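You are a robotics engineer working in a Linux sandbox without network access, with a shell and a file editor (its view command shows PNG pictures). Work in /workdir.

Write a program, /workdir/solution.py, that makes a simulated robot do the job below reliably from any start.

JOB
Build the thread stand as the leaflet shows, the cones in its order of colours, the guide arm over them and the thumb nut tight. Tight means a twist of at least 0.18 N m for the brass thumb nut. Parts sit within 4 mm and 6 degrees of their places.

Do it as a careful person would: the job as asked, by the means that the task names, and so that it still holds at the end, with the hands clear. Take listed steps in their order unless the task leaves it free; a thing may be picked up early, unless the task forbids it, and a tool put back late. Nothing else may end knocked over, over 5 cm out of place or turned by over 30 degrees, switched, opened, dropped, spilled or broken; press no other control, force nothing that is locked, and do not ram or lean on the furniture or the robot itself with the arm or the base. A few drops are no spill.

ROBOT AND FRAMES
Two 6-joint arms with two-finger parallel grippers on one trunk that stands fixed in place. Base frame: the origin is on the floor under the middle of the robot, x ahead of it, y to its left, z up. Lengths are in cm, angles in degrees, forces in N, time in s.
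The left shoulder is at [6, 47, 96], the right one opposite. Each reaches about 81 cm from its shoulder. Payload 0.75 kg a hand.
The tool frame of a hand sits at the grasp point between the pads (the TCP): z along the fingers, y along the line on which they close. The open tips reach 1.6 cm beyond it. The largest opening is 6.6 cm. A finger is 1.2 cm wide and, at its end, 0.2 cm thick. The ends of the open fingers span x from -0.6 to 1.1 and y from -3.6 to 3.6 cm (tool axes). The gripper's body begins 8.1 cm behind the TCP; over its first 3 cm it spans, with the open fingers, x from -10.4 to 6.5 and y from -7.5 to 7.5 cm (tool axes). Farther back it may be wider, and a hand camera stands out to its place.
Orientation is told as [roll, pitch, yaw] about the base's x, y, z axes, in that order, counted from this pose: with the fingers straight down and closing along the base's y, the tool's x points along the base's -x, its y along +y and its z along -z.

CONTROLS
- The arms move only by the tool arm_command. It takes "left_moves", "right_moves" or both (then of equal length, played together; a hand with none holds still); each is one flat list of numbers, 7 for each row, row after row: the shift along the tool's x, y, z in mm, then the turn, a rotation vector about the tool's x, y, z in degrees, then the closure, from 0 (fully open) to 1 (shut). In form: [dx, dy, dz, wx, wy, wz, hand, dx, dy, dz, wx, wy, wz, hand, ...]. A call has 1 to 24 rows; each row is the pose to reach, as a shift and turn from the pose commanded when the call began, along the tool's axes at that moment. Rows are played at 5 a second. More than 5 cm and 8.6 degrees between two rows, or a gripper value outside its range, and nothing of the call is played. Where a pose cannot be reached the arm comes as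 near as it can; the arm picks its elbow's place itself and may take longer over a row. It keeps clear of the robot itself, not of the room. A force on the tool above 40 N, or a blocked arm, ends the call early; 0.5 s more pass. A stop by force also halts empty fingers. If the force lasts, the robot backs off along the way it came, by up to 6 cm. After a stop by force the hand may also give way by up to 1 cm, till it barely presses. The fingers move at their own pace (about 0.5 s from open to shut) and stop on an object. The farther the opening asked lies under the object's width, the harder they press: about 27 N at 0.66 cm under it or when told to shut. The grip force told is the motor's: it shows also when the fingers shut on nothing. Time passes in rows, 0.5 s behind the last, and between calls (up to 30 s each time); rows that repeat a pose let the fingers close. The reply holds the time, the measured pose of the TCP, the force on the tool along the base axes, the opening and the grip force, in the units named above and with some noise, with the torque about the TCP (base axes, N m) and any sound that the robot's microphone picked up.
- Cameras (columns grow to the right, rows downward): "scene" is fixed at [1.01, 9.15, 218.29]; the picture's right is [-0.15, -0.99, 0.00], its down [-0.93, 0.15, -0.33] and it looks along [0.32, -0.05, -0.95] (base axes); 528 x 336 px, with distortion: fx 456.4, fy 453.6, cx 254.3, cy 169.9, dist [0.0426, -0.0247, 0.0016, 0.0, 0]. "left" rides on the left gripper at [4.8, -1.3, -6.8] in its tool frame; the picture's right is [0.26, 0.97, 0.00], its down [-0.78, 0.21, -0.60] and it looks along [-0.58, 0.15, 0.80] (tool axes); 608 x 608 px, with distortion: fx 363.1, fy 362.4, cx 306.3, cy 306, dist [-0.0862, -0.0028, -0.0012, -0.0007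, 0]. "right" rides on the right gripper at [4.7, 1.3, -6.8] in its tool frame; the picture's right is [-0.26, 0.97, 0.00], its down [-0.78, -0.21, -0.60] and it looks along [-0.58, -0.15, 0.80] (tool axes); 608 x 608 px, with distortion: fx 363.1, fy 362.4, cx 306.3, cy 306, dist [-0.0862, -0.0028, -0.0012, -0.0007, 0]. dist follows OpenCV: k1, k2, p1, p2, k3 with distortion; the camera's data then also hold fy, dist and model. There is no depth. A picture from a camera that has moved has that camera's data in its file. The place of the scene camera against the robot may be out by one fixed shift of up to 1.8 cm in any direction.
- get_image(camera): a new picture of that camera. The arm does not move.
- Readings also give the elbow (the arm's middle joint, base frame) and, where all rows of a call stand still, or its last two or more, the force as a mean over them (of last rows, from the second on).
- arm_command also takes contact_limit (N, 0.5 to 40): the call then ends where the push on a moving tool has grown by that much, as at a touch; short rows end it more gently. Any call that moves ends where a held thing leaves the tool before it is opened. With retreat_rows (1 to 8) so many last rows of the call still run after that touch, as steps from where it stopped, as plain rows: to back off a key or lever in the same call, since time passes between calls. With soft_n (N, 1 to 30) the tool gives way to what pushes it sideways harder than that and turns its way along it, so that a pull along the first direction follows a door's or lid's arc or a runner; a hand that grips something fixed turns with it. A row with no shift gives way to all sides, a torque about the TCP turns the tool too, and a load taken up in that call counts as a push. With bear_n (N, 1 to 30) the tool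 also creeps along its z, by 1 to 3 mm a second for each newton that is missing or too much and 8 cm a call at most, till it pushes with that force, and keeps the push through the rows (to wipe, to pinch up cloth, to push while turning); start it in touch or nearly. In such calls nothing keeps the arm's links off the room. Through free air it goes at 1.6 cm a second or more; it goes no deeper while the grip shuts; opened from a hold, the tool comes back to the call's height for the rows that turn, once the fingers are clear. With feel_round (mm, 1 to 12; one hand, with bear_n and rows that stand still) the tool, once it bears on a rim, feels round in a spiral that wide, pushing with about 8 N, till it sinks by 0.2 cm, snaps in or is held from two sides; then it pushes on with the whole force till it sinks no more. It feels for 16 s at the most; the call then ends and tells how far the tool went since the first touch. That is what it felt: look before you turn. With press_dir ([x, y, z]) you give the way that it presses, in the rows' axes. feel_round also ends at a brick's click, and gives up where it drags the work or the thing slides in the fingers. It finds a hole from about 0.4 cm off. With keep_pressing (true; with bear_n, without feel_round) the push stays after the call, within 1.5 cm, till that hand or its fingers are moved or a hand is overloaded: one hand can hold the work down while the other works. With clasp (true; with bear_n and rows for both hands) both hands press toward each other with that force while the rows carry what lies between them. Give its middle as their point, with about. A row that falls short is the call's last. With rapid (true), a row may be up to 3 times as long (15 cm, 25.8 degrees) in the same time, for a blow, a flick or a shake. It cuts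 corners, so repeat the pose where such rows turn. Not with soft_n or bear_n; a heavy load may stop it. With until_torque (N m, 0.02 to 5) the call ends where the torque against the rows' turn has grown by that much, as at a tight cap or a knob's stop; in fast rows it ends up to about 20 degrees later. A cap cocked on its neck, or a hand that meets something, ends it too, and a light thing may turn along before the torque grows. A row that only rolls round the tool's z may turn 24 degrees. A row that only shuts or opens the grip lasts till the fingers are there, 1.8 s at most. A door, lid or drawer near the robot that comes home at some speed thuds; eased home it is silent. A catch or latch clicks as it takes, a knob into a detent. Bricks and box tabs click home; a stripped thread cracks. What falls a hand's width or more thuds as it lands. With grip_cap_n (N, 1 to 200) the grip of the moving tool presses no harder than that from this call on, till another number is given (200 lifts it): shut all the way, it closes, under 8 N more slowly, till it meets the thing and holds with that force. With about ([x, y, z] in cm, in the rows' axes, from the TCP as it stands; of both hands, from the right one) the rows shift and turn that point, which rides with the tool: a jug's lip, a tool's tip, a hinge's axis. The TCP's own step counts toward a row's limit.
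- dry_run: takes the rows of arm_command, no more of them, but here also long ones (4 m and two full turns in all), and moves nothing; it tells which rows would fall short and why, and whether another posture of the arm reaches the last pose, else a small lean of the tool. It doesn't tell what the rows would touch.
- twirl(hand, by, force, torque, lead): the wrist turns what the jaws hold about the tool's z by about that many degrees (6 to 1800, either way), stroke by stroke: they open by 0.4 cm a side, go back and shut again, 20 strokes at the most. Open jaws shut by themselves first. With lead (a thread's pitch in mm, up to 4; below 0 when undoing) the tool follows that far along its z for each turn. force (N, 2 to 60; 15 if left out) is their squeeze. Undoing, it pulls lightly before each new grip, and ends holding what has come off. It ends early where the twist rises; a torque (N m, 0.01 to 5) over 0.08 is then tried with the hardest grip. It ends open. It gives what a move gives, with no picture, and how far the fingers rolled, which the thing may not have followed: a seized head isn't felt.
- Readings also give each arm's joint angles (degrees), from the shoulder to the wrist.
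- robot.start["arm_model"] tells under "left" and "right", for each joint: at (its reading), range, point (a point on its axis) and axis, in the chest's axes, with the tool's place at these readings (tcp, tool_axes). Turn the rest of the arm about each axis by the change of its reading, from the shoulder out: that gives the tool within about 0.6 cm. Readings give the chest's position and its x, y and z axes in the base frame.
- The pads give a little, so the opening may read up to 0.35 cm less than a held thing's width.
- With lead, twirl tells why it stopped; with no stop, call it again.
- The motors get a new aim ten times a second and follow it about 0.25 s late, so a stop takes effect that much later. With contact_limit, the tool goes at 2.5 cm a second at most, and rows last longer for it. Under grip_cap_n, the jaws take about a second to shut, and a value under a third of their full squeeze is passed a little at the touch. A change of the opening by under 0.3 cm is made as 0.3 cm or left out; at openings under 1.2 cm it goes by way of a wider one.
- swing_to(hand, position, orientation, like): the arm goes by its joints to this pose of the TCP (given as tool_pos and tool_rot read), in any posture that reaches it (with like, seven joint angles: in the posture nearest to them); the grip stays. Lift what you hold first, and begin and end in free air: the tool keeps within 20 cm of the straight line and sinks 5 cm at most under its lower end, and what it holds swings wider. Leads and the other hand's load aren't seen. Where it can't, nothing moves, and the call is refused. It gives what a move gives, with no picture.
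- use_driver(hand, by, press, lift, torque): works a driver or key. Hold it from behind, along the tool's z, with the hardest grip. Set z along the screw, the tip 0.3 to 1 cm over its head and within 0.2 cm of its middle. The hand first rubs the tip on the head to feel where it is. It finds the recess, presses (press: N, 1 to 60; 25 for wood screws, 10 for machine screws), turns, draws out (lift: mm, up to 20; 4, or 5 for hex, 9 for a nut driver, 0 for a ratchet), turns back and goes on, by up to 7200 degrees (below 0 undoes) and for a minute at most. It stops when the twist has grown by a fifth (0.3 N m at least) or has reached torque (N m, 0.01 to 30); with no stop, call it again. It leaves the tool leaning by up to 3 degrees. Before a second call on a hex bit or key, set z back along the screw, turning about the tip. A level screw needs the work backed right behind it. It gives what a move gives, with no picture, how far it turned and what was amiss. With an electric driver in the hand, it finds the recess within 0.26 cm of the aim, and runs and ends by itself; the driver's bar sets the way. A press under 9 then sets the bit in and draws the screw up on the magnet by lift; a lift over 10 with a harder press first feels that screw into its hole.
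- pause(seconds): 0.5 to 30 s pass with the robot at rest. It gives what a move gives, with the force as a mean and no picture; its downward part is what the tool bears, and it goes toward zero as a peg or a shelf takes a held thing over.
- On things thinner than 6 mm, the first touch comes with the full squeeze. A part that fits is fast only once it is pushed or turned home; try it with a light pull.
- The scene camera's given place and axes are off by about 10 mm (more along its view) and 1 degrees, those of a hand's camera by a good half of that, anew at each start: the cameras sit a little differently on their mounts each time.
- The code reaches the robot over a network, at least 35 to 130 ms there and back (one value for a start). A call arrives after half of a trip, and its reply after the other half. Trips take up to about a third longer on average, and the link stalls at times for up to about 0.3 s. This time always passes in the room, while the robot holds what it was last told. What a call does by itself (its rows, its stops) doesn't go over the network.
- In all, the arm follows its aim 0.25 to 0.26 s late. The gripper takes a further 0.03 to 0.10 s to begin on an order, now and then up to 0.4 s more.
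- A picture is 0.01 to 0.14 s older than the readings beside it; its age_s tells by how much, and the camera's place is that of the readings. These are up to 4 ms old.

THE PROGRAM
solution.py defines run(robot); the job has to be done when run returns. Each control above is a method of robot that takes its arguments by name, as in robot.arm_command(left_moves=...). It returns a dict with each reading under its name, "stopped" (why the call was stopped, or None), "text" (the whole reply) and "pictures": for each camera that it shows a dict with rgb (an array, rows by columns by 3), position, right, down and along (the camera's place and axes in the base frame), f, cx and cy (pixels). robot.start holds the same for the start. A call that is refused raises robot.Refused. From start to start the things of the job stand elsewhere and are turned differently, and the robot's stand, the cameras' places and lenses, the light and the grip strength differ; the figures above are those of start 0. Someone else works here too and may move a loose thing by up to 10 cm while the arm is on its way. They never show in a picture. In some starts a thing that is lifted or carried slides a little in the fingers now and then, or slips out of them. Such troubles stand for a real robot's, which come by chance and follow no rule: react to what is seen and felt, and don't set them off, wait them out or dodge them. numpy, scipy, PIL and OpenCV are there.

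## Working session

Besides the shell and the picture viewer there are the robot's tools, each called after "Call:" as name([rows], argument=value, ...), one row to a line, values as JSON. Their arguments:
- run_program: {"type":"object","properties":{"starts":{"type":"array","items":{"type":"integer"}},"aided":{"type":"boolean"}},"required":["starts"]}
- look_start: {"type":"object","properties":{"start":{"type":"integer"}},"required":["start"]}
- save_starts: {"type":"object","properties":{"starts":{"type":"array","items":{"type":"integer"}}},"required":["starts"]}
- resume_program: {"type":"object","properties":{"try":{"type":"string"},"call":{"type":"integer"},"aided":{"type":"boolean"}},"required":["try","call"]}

Start 0 reads:
clock: 0.0
left_tool_pos: [38.77, 15.7, 98.1]
left_tool_rot: [0.5, 0.5, -0.1]
left_wrist_force: [-0.9, 0.8, -0.4]
left_torque: [-0.01, 0.04, 0.01]
left_width: 6.59
left_grasp_force: 0.0
left_joint angles: [43.7, 20.0, 0.0, 77.9, 0.0, 82.9, 43.6]
left_elbow: [17.51, 36.1, 122.19]
right_tool_pos: [31.55, -72.68, 100.27]
right_tool_rot: [1.4, 1.4, 0.0]
right_wrist_force: [-0.5, -0.2, 1.0]
right_torque: [0.0, -0.01, 0.02]
right_width: 6.59
right_grasp_force: 0.1
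right_joint angles: [-45.1, 2.9, 0.0, 97.6, 0.0, 81.6, -45.2]
right_elbow: [11.29, -52.3, 125.71]
chest position: [0.02, 0.01, 96.02]
chest axes: [[1.0, 0.0, 0.0], [0.0, 1.0, 0.0], [0.0, 0.0, 1.0]]
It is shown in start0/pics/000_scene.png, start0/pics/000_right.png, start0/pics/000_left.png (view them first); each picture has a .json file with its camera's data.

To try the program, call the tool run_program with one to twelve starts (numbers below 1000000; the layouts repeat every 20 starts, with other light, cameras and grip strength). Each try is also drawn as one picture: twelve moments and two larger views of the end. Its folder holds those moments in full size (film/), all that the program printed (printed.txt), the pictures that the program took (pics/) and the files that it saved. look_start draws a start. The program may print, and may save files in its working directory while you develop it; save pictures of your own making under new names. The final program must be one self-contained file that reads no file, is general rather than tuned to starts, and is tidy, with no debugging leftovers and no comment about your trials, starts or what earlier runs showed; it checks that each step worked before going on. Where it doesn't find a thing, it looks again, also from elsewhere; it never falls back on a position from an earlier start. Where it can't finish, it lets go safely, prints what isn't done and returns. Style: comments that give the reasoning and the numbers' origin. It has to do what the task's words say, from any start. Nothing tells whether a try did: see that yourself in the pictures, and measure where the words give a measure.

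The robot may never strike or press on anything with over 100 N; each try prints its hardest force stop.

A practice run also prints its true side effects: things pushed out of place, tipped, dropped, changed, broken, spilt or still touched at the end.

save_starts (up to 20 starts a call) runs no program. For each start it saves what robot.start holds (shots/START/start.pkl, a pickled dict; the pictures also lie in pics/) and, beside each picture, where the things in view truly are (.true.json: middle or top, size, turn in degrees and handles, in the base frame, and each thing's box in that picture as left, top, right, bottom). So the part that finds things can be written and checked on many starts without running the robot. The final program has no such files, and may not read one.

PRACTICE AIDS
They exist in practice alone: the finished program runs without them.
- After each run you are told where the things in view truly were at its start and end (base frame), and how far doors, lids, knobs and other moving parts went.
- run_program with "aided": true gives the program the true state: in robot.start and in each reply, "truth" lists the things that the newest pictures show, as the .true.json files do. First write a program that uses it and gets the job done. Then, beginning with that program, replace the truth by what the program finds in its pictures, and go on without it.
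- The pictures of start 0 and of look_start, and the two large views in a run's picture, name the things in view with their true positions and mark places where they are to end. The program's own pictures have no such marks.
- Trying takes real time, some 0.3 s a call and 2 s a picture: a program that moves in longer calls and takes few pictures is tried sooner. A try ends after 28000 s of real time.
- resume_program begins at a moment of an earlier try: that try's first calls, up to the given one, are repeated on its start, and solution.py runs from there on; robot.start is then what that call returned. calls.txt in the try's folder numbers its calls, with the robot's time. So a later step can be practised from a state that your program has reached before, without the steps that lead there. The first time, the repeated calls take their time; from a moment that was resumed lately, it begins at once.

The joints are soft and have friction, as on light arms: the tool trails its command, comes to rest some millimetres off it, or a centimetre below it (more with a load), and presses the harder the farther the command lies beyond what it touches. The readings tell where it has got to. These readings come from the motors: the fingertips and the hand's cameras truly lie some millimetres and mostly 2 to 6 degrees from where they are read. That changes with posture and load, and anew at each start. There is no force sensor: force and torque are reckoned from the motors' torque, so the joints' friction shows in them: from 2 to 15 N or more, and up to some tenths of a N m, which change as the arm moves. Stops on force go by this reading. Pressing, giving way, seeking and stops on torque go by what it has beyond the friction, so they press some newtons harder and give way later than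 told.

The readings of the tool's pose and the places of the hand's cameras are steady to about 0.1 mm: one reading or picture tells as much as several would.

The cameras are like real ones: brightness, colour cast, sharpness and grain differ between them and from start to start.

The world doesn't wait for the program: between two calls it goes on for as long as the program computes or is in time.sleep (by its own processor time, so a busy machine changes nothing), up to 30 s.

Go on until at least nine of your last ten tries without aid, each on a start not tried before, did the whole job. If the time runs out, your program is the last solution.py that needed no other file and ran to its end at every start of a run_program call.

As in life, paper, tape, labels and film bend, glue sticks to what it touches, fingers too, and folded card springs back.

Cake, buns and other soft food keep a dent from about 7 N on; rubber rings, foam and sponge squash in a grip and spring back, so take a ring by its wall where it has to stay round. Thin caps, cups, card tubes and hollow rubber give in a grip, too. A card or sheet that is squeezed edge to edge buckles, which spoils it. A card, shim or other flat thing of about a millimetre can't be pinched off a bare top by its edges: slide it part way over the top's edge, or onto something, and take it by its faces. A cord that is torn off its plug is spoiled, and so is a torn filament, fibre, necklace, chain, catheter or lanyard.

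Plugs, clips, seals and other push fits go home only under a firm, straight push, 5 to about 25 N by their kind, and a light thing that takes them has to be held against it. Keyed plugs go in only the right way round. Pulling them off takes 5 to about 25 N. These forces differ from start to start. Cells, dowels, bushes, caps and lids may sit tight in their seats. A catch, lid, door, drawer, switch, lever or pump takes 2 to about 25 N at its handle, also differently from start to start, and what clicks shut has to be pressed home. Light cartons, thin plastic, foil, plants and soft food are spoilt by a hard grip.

```bash
cd /workdir; ls -laR . | head -50; cat start0/pics/*.json; nproc; free -g; python -c "import cv2, scipy, numpy; print(cv2.__version__, scipy.__version__, numpy.__version__)"; python --version
```

```text
.:
total 16
drwxr-xr-x  4 agent agent 4096 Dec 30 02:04 .
drwxr-xr-x 22 root  root  4096 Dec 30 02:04 ..
drwxr-xr-x  2 agent agent 4096 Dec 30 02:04 pics
drwxr-xr-x  3 agent agent 4096 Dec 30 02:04 start0

./pics:
total 8
drwxr-xr-x 2 agent agent 4096 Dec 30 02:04 .
drwxr-xr-x 4 agent agent 4096 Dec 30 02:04 ..

./start0:
total 12
drwxr-xr-x 3 agent agent 4096 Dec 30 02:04 .
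drwxr-xr-x 4 agent agent 4096 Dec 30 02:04 ..
drwxr-xr-x 2 agent agent 4096 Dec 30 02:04 pics

./start0/pics:
total 1304
drwxr-xr-x 2 agent agent   4096 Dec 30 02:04 .
drwxr-xr-x 3 agent agent   4096 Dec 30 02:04 ..
-rw-r--r-- 1 agent agent    275 Jan  1  1970 000_left.json
-rw-r--r-- 1 agent agent 545387 Jan  1  1970 000_left.png
-rw-r--r-- 1 agent agent    279 Jan  1  1970 000_right.json
-rw-r--r-- 1 agent agent 523217 Jan  1  1970 000_right.png
-rw-r--r-- 1 agent agent    270 Jan  1  1970 000_scene.json
-rw-r--r-- 1 agent agent 238055 Jan  1  1970 000_scene.png
{"position": [34.12, 14.39, 105.02], "right": [-0.2536, 0.9673, 0.01], "down": [0.7806, 0.1986, 0.5926], "along": [0.5713, 0.1581, -0.8054], "f": 363.1, "cx": 306.3, "cy": 306.0, "fy": 362.4, "dist": [-0.0862, -0.0028, -0.0012, -0.0007, 0], "model": "radial", "age_s": 0.111}{"position": [26.83, -71.57, 107.14], "right": [0.2576, 0.9661, 0.0178], "down": [0.7894, -0.2211, 0.5728], "along": [0.5572, -0.1335, -0.8196], "f": 363.1, "cx": 306.3, "cy": 306.0, "fy": 362.4, "dist": [-0.0862, -0.0028, -0.0012, -0.0007, 0], "model": "radial", "age_s": 0.092}{"position": [1.01, 9.15, 218.29], "right": [-0.1548, -0.9879, 0.0], "down": [-0.9343, 0.1464, -0.3251], "along": [0.3211, -0.0503, -0.9457], "f": 456.4, "cx": 254.3, "cy": 169.9, "fy": 453.6, "dist": [0.0426, -0.0247, 0.0016, 0.0, 0], "model": "radial", "age_s": 0.085}2
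               total        used        free      shared  buff/cache   available
Mem:               3           0           3           0           0           3
Swap:              0           0           0
4.12.0 1.16.1 2.3.5
Python 3.13.15
```

View /workdir/start0/pics/000_scene.png

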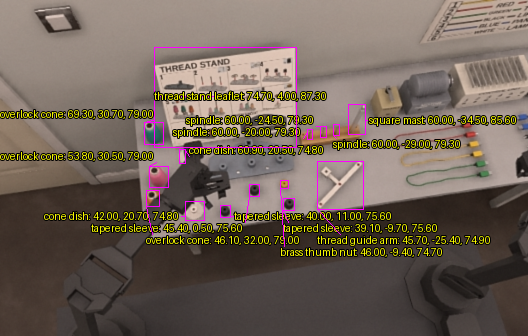

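View /workdir/start0/pics/000_right.png

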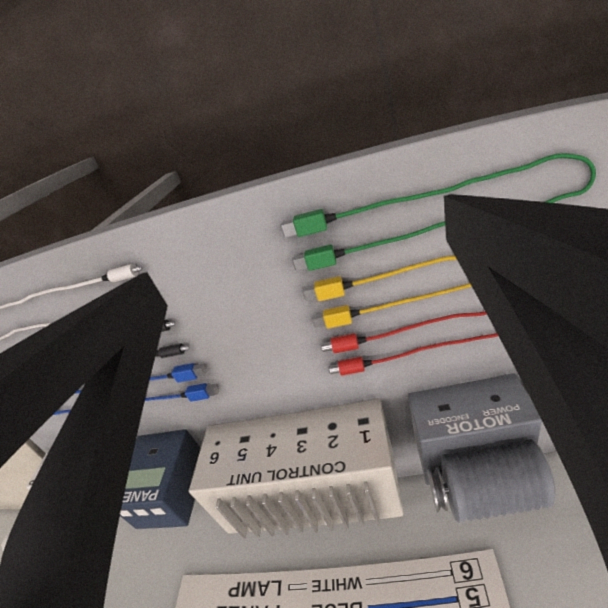

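View /workdir/start0/pics/000_left.png

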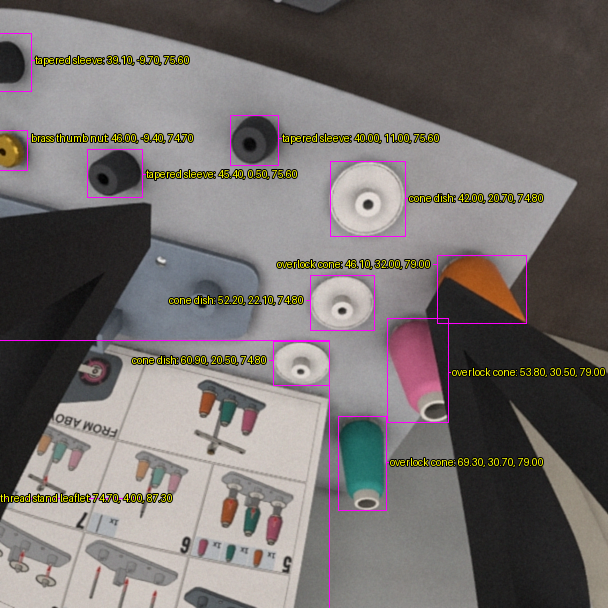

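Call:
save_starts(starts=[0,1,2,3,4,5,6,7,8,9,10,11,12,13,14,15,16,17,18,19])

```text
shots/0: start.pkl, pics/000_scene.true.json, pics/000_right.true.json, pics/000_left.true.json
shots/1: start.pkl, pics/000_scene.true.json, pics/000_right.true.json, pics/000_left.true.json
shots/2: start.pkl, pics/000_scene.true.json, pics/000_right.true.json, pics/000_left.true.json
shots/3: start.pkl, pics/000_scene.true.json, pics/000_right.true.json, pics/000_left.true.json
shots/4: start.pkl, pics/000_scene.true.json, pics/000_right.true.json, pics/000_left.true.json
shots/5: start.pkl, pics/000_scene.true.json, pics/000_right.true.json, pics/000_left.true.json
shots/6: start.pkl, pics/000_scene.true.json, pics/000_right.true.json, pics/000_left.true.json
shots/7: start.pkl, pics/000_scene.true.json, pics/000_right.true.json, pics/000_left.true.json
shots/8: start.pkl, pics/000_scene.true.json, pics/000_right.true.json, pics/000_left.true.json
shots/9: start.pkl, pics/000_scene.true.json, pics/000_right.true.json, pics/000_left.true.json
shots/10: start.pkl, pics/000_scene.true.json, pics/000_right.true.json, pics/000_left.true.json
shots/11: start.pkl, pics/000_scene.true.json, pics/000_right.true.json, pics/000_left.true.json
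shots/12: start.pkl, pics/000_scene.true.json, pics/000_right.true.json, pics/000_left.true.json
shots/13: start.pkl, pics/000_scene.true.json, pics/000_right.true.json, pics/000_left.true.json
shots/14: start.pkl, pics/000_scene.true.json, pics/000_right.true.json, pics/000_left.true.json
shots/15: start.pkl, pics/000_scene.true.json, pics/000_right.true.json, pics/000_left.true.json
shots/16: start.pkl, pics/000_scene.true.json, pics/000_right.true.json, pics/000_left.true.json
shots/17: start.pkl, pics/000_scene.true.json, pics/000_right.true.json, pics/000_left.true.json
shots/18: start.pkl, pics/000_scene.true.json, pics/000_right.true.json, pics/000_left.true.json
shots/19: start.pkl, pics/000_scene.true.json, pics/000_right.true.json, pics/000_left.true.json
```

```bash
cd /workdir; ls -la shots/0 shots/0/pics; cat shots/0/pics/000_scene.true.json; echo; python -c "
import pickle
s=pickle.load(open('shots/0/start.pkl','rb'))
for k,v in s.items():
    if k=='pictures':
        for c,p in v.items(): print(c,{a:(b if a!='rgb' else b.shape) for a,b in p.items()})
    else: print(k,repr(v))
"
```

```text
shots/0:
total 2704
drwxr-xr-x  3 agent agent    4096 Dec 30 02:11 .
drwxr-xr-x 22 agent agent    4096 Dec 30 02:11 ..
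drwxr-xr-x  2 agent agent    4096 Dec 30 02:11 pics
-rw-r--r--  1 agent agent 2755130 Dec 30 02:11 start.pkl

shots/0/pics:
total 1336
drwxr-xr-x 2 agent agent   4096 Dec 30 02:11 .
drwxr-xr-x 3 agent agent   4096 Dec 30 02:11 ..
-rw-r--r-- 1 agent agent    275 Jan  1  1970 000_left.json
-rw-r--r-- 1 agent agent 551334 Jan  1  1970 000_left.png
-rw-r--r-- 1 agent agent   2492 Jan  1  1970 000_left.true.json
-rw-r--r-- 1 agent agent    279 Jan  1  1970 000_right.json
-rw-r--r-- 1 agent agent 561053 Jan  1  1970 000_right.png
-rw-r--r-- 1 agent agent   2178 Jan  1  1970 000_right.true.json
-rw-r--r-- 1 agent agent    270 Jan  1  1970 000_scene.json
-rw-r--r-- 1 agent agent 220459 Jan  1  1970 000_scene.png
-rw-r--r-- 1 agent agent   2612 Jan  1  1970 000_scene.true.json
{"time_s": 0.0, "things": [{"name": "spindle", "centre": [60.0, -20.0, 79.3], "size": [0.8, 0.8, 9.5], "yaw": -90.0, "tilt": 0, "foot_top_z": [74.6, 84.1], "box": [307, 129, 312, 139]}, {"name": "cone dish", "centre": [42.0, 20.7, 74.8], "size": [6.0, 6.0, 1.6], "yaw": -111.0, "tilt": 0, "foot_top_z": [74.0, 75.6], "box": [185, 201, 204, 220]}, {"name": "tapered sleeve", "centre": [40.0, 11.0, 75.6], "size": [3.3, 3.3, 3.2], "yaw": 34.0, "tilt": 0, "foot_top_z": [74.0, 77.2], "box": [220, 205, 230, 217]}, {"name": "overlock cone", "centre": [53.8, 30.5, 79.0], "size": [5.6, 5.3, 10.0], "yaw": 179.0, "tilt": 0, "foot_top_z": [74.0, 84.0], "box": [149, 166, 168, 187]}, {"name": "spindle", "centre": [60.0, -24.5, 79.3], "size": [0.8, 0.8, 9.5], "yaw": -90.0, "tilt": 0, "foot_top_z": [74.6, 84.1], "box": [320, 126, 326, 137]}, {"name": "cone dish", "centre": [52.2, 22.1, 74.8], "size": [6.0, 6.0, 1.6], "yaw": 146.0, "tilt": 0, "foot_top_z": [74.0, 75.6]}, {"name": "tapered sleeve", "centre": [39.1, -9.7, 75.6],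 "size": [3.3, 3.3, 3.2], "yaw": 115.0, "tilt": 0, "foot_top_z": [74.0, 77.2], "box": [283, 198, 294, 210]}, {"name": "overlock cone", "centre": [69.3, 30.7, 79.0], "size": [5.6, 5.3, 10.0], "yaw": 25.0, "tilt": 0, "foot_top_z": [74.0, 84.0], "box": [144, 122, 163, 144]}, {"name": "spindle", "centre": [60.0, -29.0, 79.3], "size": [0.8, 0.8, 9.5], "yaw": -90.0, "tilt": 0, "foot_top_z": [74.6, 84.1], "box": [333, 124, 339, 135]}, {"name": "cone dish", "centre": [60.9, 20.5, 74.8], "size": [6.0, 6.0, 1.6], "yaw": -90.0, "tilt": 0, "foot_top_z": [74.0, 75.6], "box": [179, 149, 185, 163]}, {"name": "tapered sleeve", "centre": [45.4, 0.5, 75.6], "size": [3.3, 3.3, 3.2], "yaw": 5.0, "tilt": 0, "foot_top_z": [74.0, 77.2], "box": [249, 184, 259, 196]}, {"name": "overlock cone", "centre": [46.1, 32.0, 79.0], "size": [5.6, 5.3, 10.0], "yaw": -91.0, "tilt": 0, "foot_top_z": [74.0, 84.0], "box": [146, 190, 159, 206]}, {"name": "square mast", "centre": [60.0, -34.5, 85.6], "size": [1.2, 1.2, 22.0], "yaw": -90.0, "tilt": 0, "foot_top_z": [74.6, 96.5], "box": [348, 104, 365, 134]}, {"name": "thread guide arm", "centre": [45.7, -25.4, 74.9], "size": [21.4, 7.9, 1.8], "yaw": -53.0, "tilt": 0, "foot_top_z": [74.0, 75.8], "box": [317, 161, 363, 209]}, {"name": "brass thumb nut", "centre": [46.0, -9.4, 74.7], "size": [2.8, 2.8, 1.4], "yaw": 38.0, "tilt": 0, "foot_top_z": [74.0, 75.4], "box": [280, 180, 288, 188]}, {"name": "thread stand leaflet", "centre": [74.7, 4.0, 87.3], "size": [42.0, 19.3, 26.5], "yaw": -90.0, "tilt": 0, "foot_top_z": [74.0, 100.5], "box": [154, 47, 296, 147]}]}
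stopped None
text 'clock: 0.0\nleft_tool_pos: [38.77, 15.7, 98.1]\nleft_tool_rot: [0.5, 0.5, -0.1]\nleft_wrist_force: [-0.9, 0.8, -0.4]\nleft_torque: [-0.01, 0.04, 0.01]\nleft_width: 6.59\nleft_grasp_force: 0.0\nleft_joint angles: [43.7, 20.0, 0.0, 77.9, 0.0, 82.9, 43.6]\nleft_elbow: [17.51, 36.1, 122.19]\nright_tool_pos: [31.55, -72.68, 100.27]\nright_tool_rot: [1.4, 1.4, 0.0]\nright_wrist_force: [-0.5, -0.2, 1.0]\nright_torque: [0.0, -0.01, 0.02]\nright_width: 6.59\nright_grasp_force: 0.1\nright_joint angles: [-45.1, 2.9, 0.0, 97.6, 0.0, 81.6, -45.2]\nright_elbow: [11.29, -52.3, 125.71]\nchest position: [0.02, 0.01, 96.02]\nchest axes: [[1.0, 0.0, 0.0], [0.0, 1.0, 0.0], [0.0, 0.0, 1.0]]'
clock 0.0
left_tool_pos [38.77, 15.7, 98.1]
left_tool_rot [0.5, 0.5, -0.1]
left_wrist_force [-0.9, 0.8, -0.4]
left_torque [-0.01, 0.04, 0.01]
left_width 6.59
left_grasp_force 0.0
left_joint angles [43.7, 20.0, 0.0, 77.9, 0.0, 82.9, 43.6]
left_elbow [17.51, 36.1, 122.19]
right_tool_pos [31.55, -72.68, 100.27]
right_tool_rot [1.4, 1.4, 0.0]
right_wrist_force [-0.5, -0.2, 1.0]
right_torque [0.0, -0.01, 0.02]
right_width 6.59
right_grasp_force 0.1
right_joint angles [-45.1, 2.9, 0.0, 97.6, 0.0, 81.6, -45.2]
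right_elbow [11.29, -52.3, 125.71]
chest position [0.02, 0.01, 96.02]
chest axes [[1.0, 0.0, 0.0], [0.0, 1.0, 0.0], [0.0, 0.0, 1.0]]
scene {'position': array([  1.01,   9.15, 218.29]), 'right': array([-0.1548, -0.9879,  0.    ]), 'down': array([-0.9343,  0.1464, -0.3251]), 'along': array([ 0.3211, -0.0503, -0.9457]), 'f': 456.4, 'cx': 254.3, 'cy': 169.9, 'fy': 453.6, 'dist': array([ 0.0426, -0.0247,  0.0016,  0.    ,  0.    ]), 'model': 'radial', 'age_s': 0.085, 'rgb': (336, 528, 3)}
right {'position': array([ 26.83, -71.57, 107.14]), 'right': array([0.2576, 0.9661, 0.0178]), 'down': array([ 0.7894, -0.2211,  0.5728]), 'along': array([ 0.5572, -0.1335, -0.8196]), 'f': 363.1, 'cx': 306.3, 'cy': 306.0, 'fy': 362.4, 'dist': array([-0.0862, -0.0028, -0.0012, -0.0007,  0.    ]), 'model': 'radial', 'age_s': 0.092, 'rgb': (608, 608, 3)}
left {'position': array([ 34.12,  14.39, 105.02]), 'right': array([-0.2536,  0.9673,  0.01  ]), 'down': array([0.7806, 0.1986, 0.5926]), 'along': array([ 0.5713,  0.1581, -0.8054]), 'f': 363.1, 'cx': 306.3, 'cy': 306.0, 'fy': 362.4, 'dist': array([-0.0862, -0.0028, -0.0012, -0.0007,  0.    ]), 'model': 'radial', 'age_s': 0.111, 'rgb': (608, 608, 3)}
arm_model {'left': {'at': [43.69, 19.96, 0.0, 77.87, 0.01, 82.87, 43.59], 'range': [[-175.0, 175.0], [-104.0, 70.0], [0.0, 0.0], [2.0, 178.0], [-175.0, 175.0], [-105.0, 126.0], [-175.0, 175.0]], 'point': [[6.0, 47.0, -4.81], [6.0, 47.0, 0.0], [6.0, 47.0, 0.0], [17.45, 36.06, 26.16], [31.78, 22.37, 23.44], [38.94, 15.53, 22.07], [38.85, 15.62, 11.6]], 'axis': [[0.0, 0.0, -1.0], [0.6908, 0.7231, 0.0], [0.0, 0.0, 0.0], [0.6908, 0.7231, 0.0], [-0.7163, 0.6843, 0.1364], [0.6908, 0.7231, -0.0002], [0.0091, -0.0084, 0.9999]], 'slides': [False, False, False, False, False, False, False], 'tcp': [38.77, 15.7,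 2.1], 'tool_axes': [[-1.0, 0.0009, 0.0083], [0.001, 1.0, 0.0084], [-0.0083, 0.0084, -0.9999]]}, 'right': {'at': [-45.13, 2.86, 0.0, 97.59, -0.04, 81.59, -45.16], 'range': [[-175.0, 175.0], [-104.0, 70.0], [0.0, 0.0], [2.0, 178.0], [-175.0, 175.0], [-105.0, 126.0], [-175.0, 175.0]], 'point': [[6.0, -47.0, -4.8], [6.0, -47.0, 0.0], [6.0, -47.0, 0.0], [11.25, -52.28, 29.67], [25.13, -66.22, 26.04], [32.07, -73.19, 24.22], [31.8, -72.93, 13.75]], 'axis': [[0.0, 0.0, 1.0], [0.7087, 0.7055, 0.0], [0.0, 0.0, 0.0], [0.7087, 0.7055, 0.0], [0.6938, -0.697, -0.1814], [0.7086, 0.7056, -0.0007], [-0.0256, 0.0248, -0.9994]], 'slides': [False, False, False, False, False, False, False], 'tcp': [31.56, -72.69, 4.26], 'tool_axes': [[-0.9997, -0.0001, 0.0249], [0.0005, 0.9997, 0.0248], [-0.0249, 0.0248, -0.9994]]}}
```

```bash
cd /workdir; mkdir -p v; cat > mont.py <<'E'
import sys, numpy as np
from PIL import Image
def mont(files,out,cols,scale=1.0,crop=None):
    ims=[Image.open(f).convert('RGB') if isinstance(f,str) else Image.fromarray(f) for f in files]
    if crop: ims=[i.crop(crop) for i in ims]
    ims=[i.resize((int(i.width*scale),int(i.height*scale)),Image.LANCZOS) for i in ims]
    w=max(i.width for i in ims);h=max(i.height for i in ims)
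    rows=(len(ims)+cols-1)//cols
    M=Image.new('RGB',(w*cols,h*rows))
    for k,i in enumerate(ims): M.paste(i,((k%cols)*w,(k//cols)*h))
    M.save(out)
E
python -c "
from mont import *
mont([f'shots/{i}/pics/000_scene.png' for i in range(0,12)],'v/a.png',3)
mont([f'shots/{i}/pics/000_scene.png' for i in range(12,20)],'v/b.png',3)
mont([f'shots/0/pics/000_scene.png'],'v/c.png',1,5,(130,30,400,240))
"
```

```text
(no output)
```

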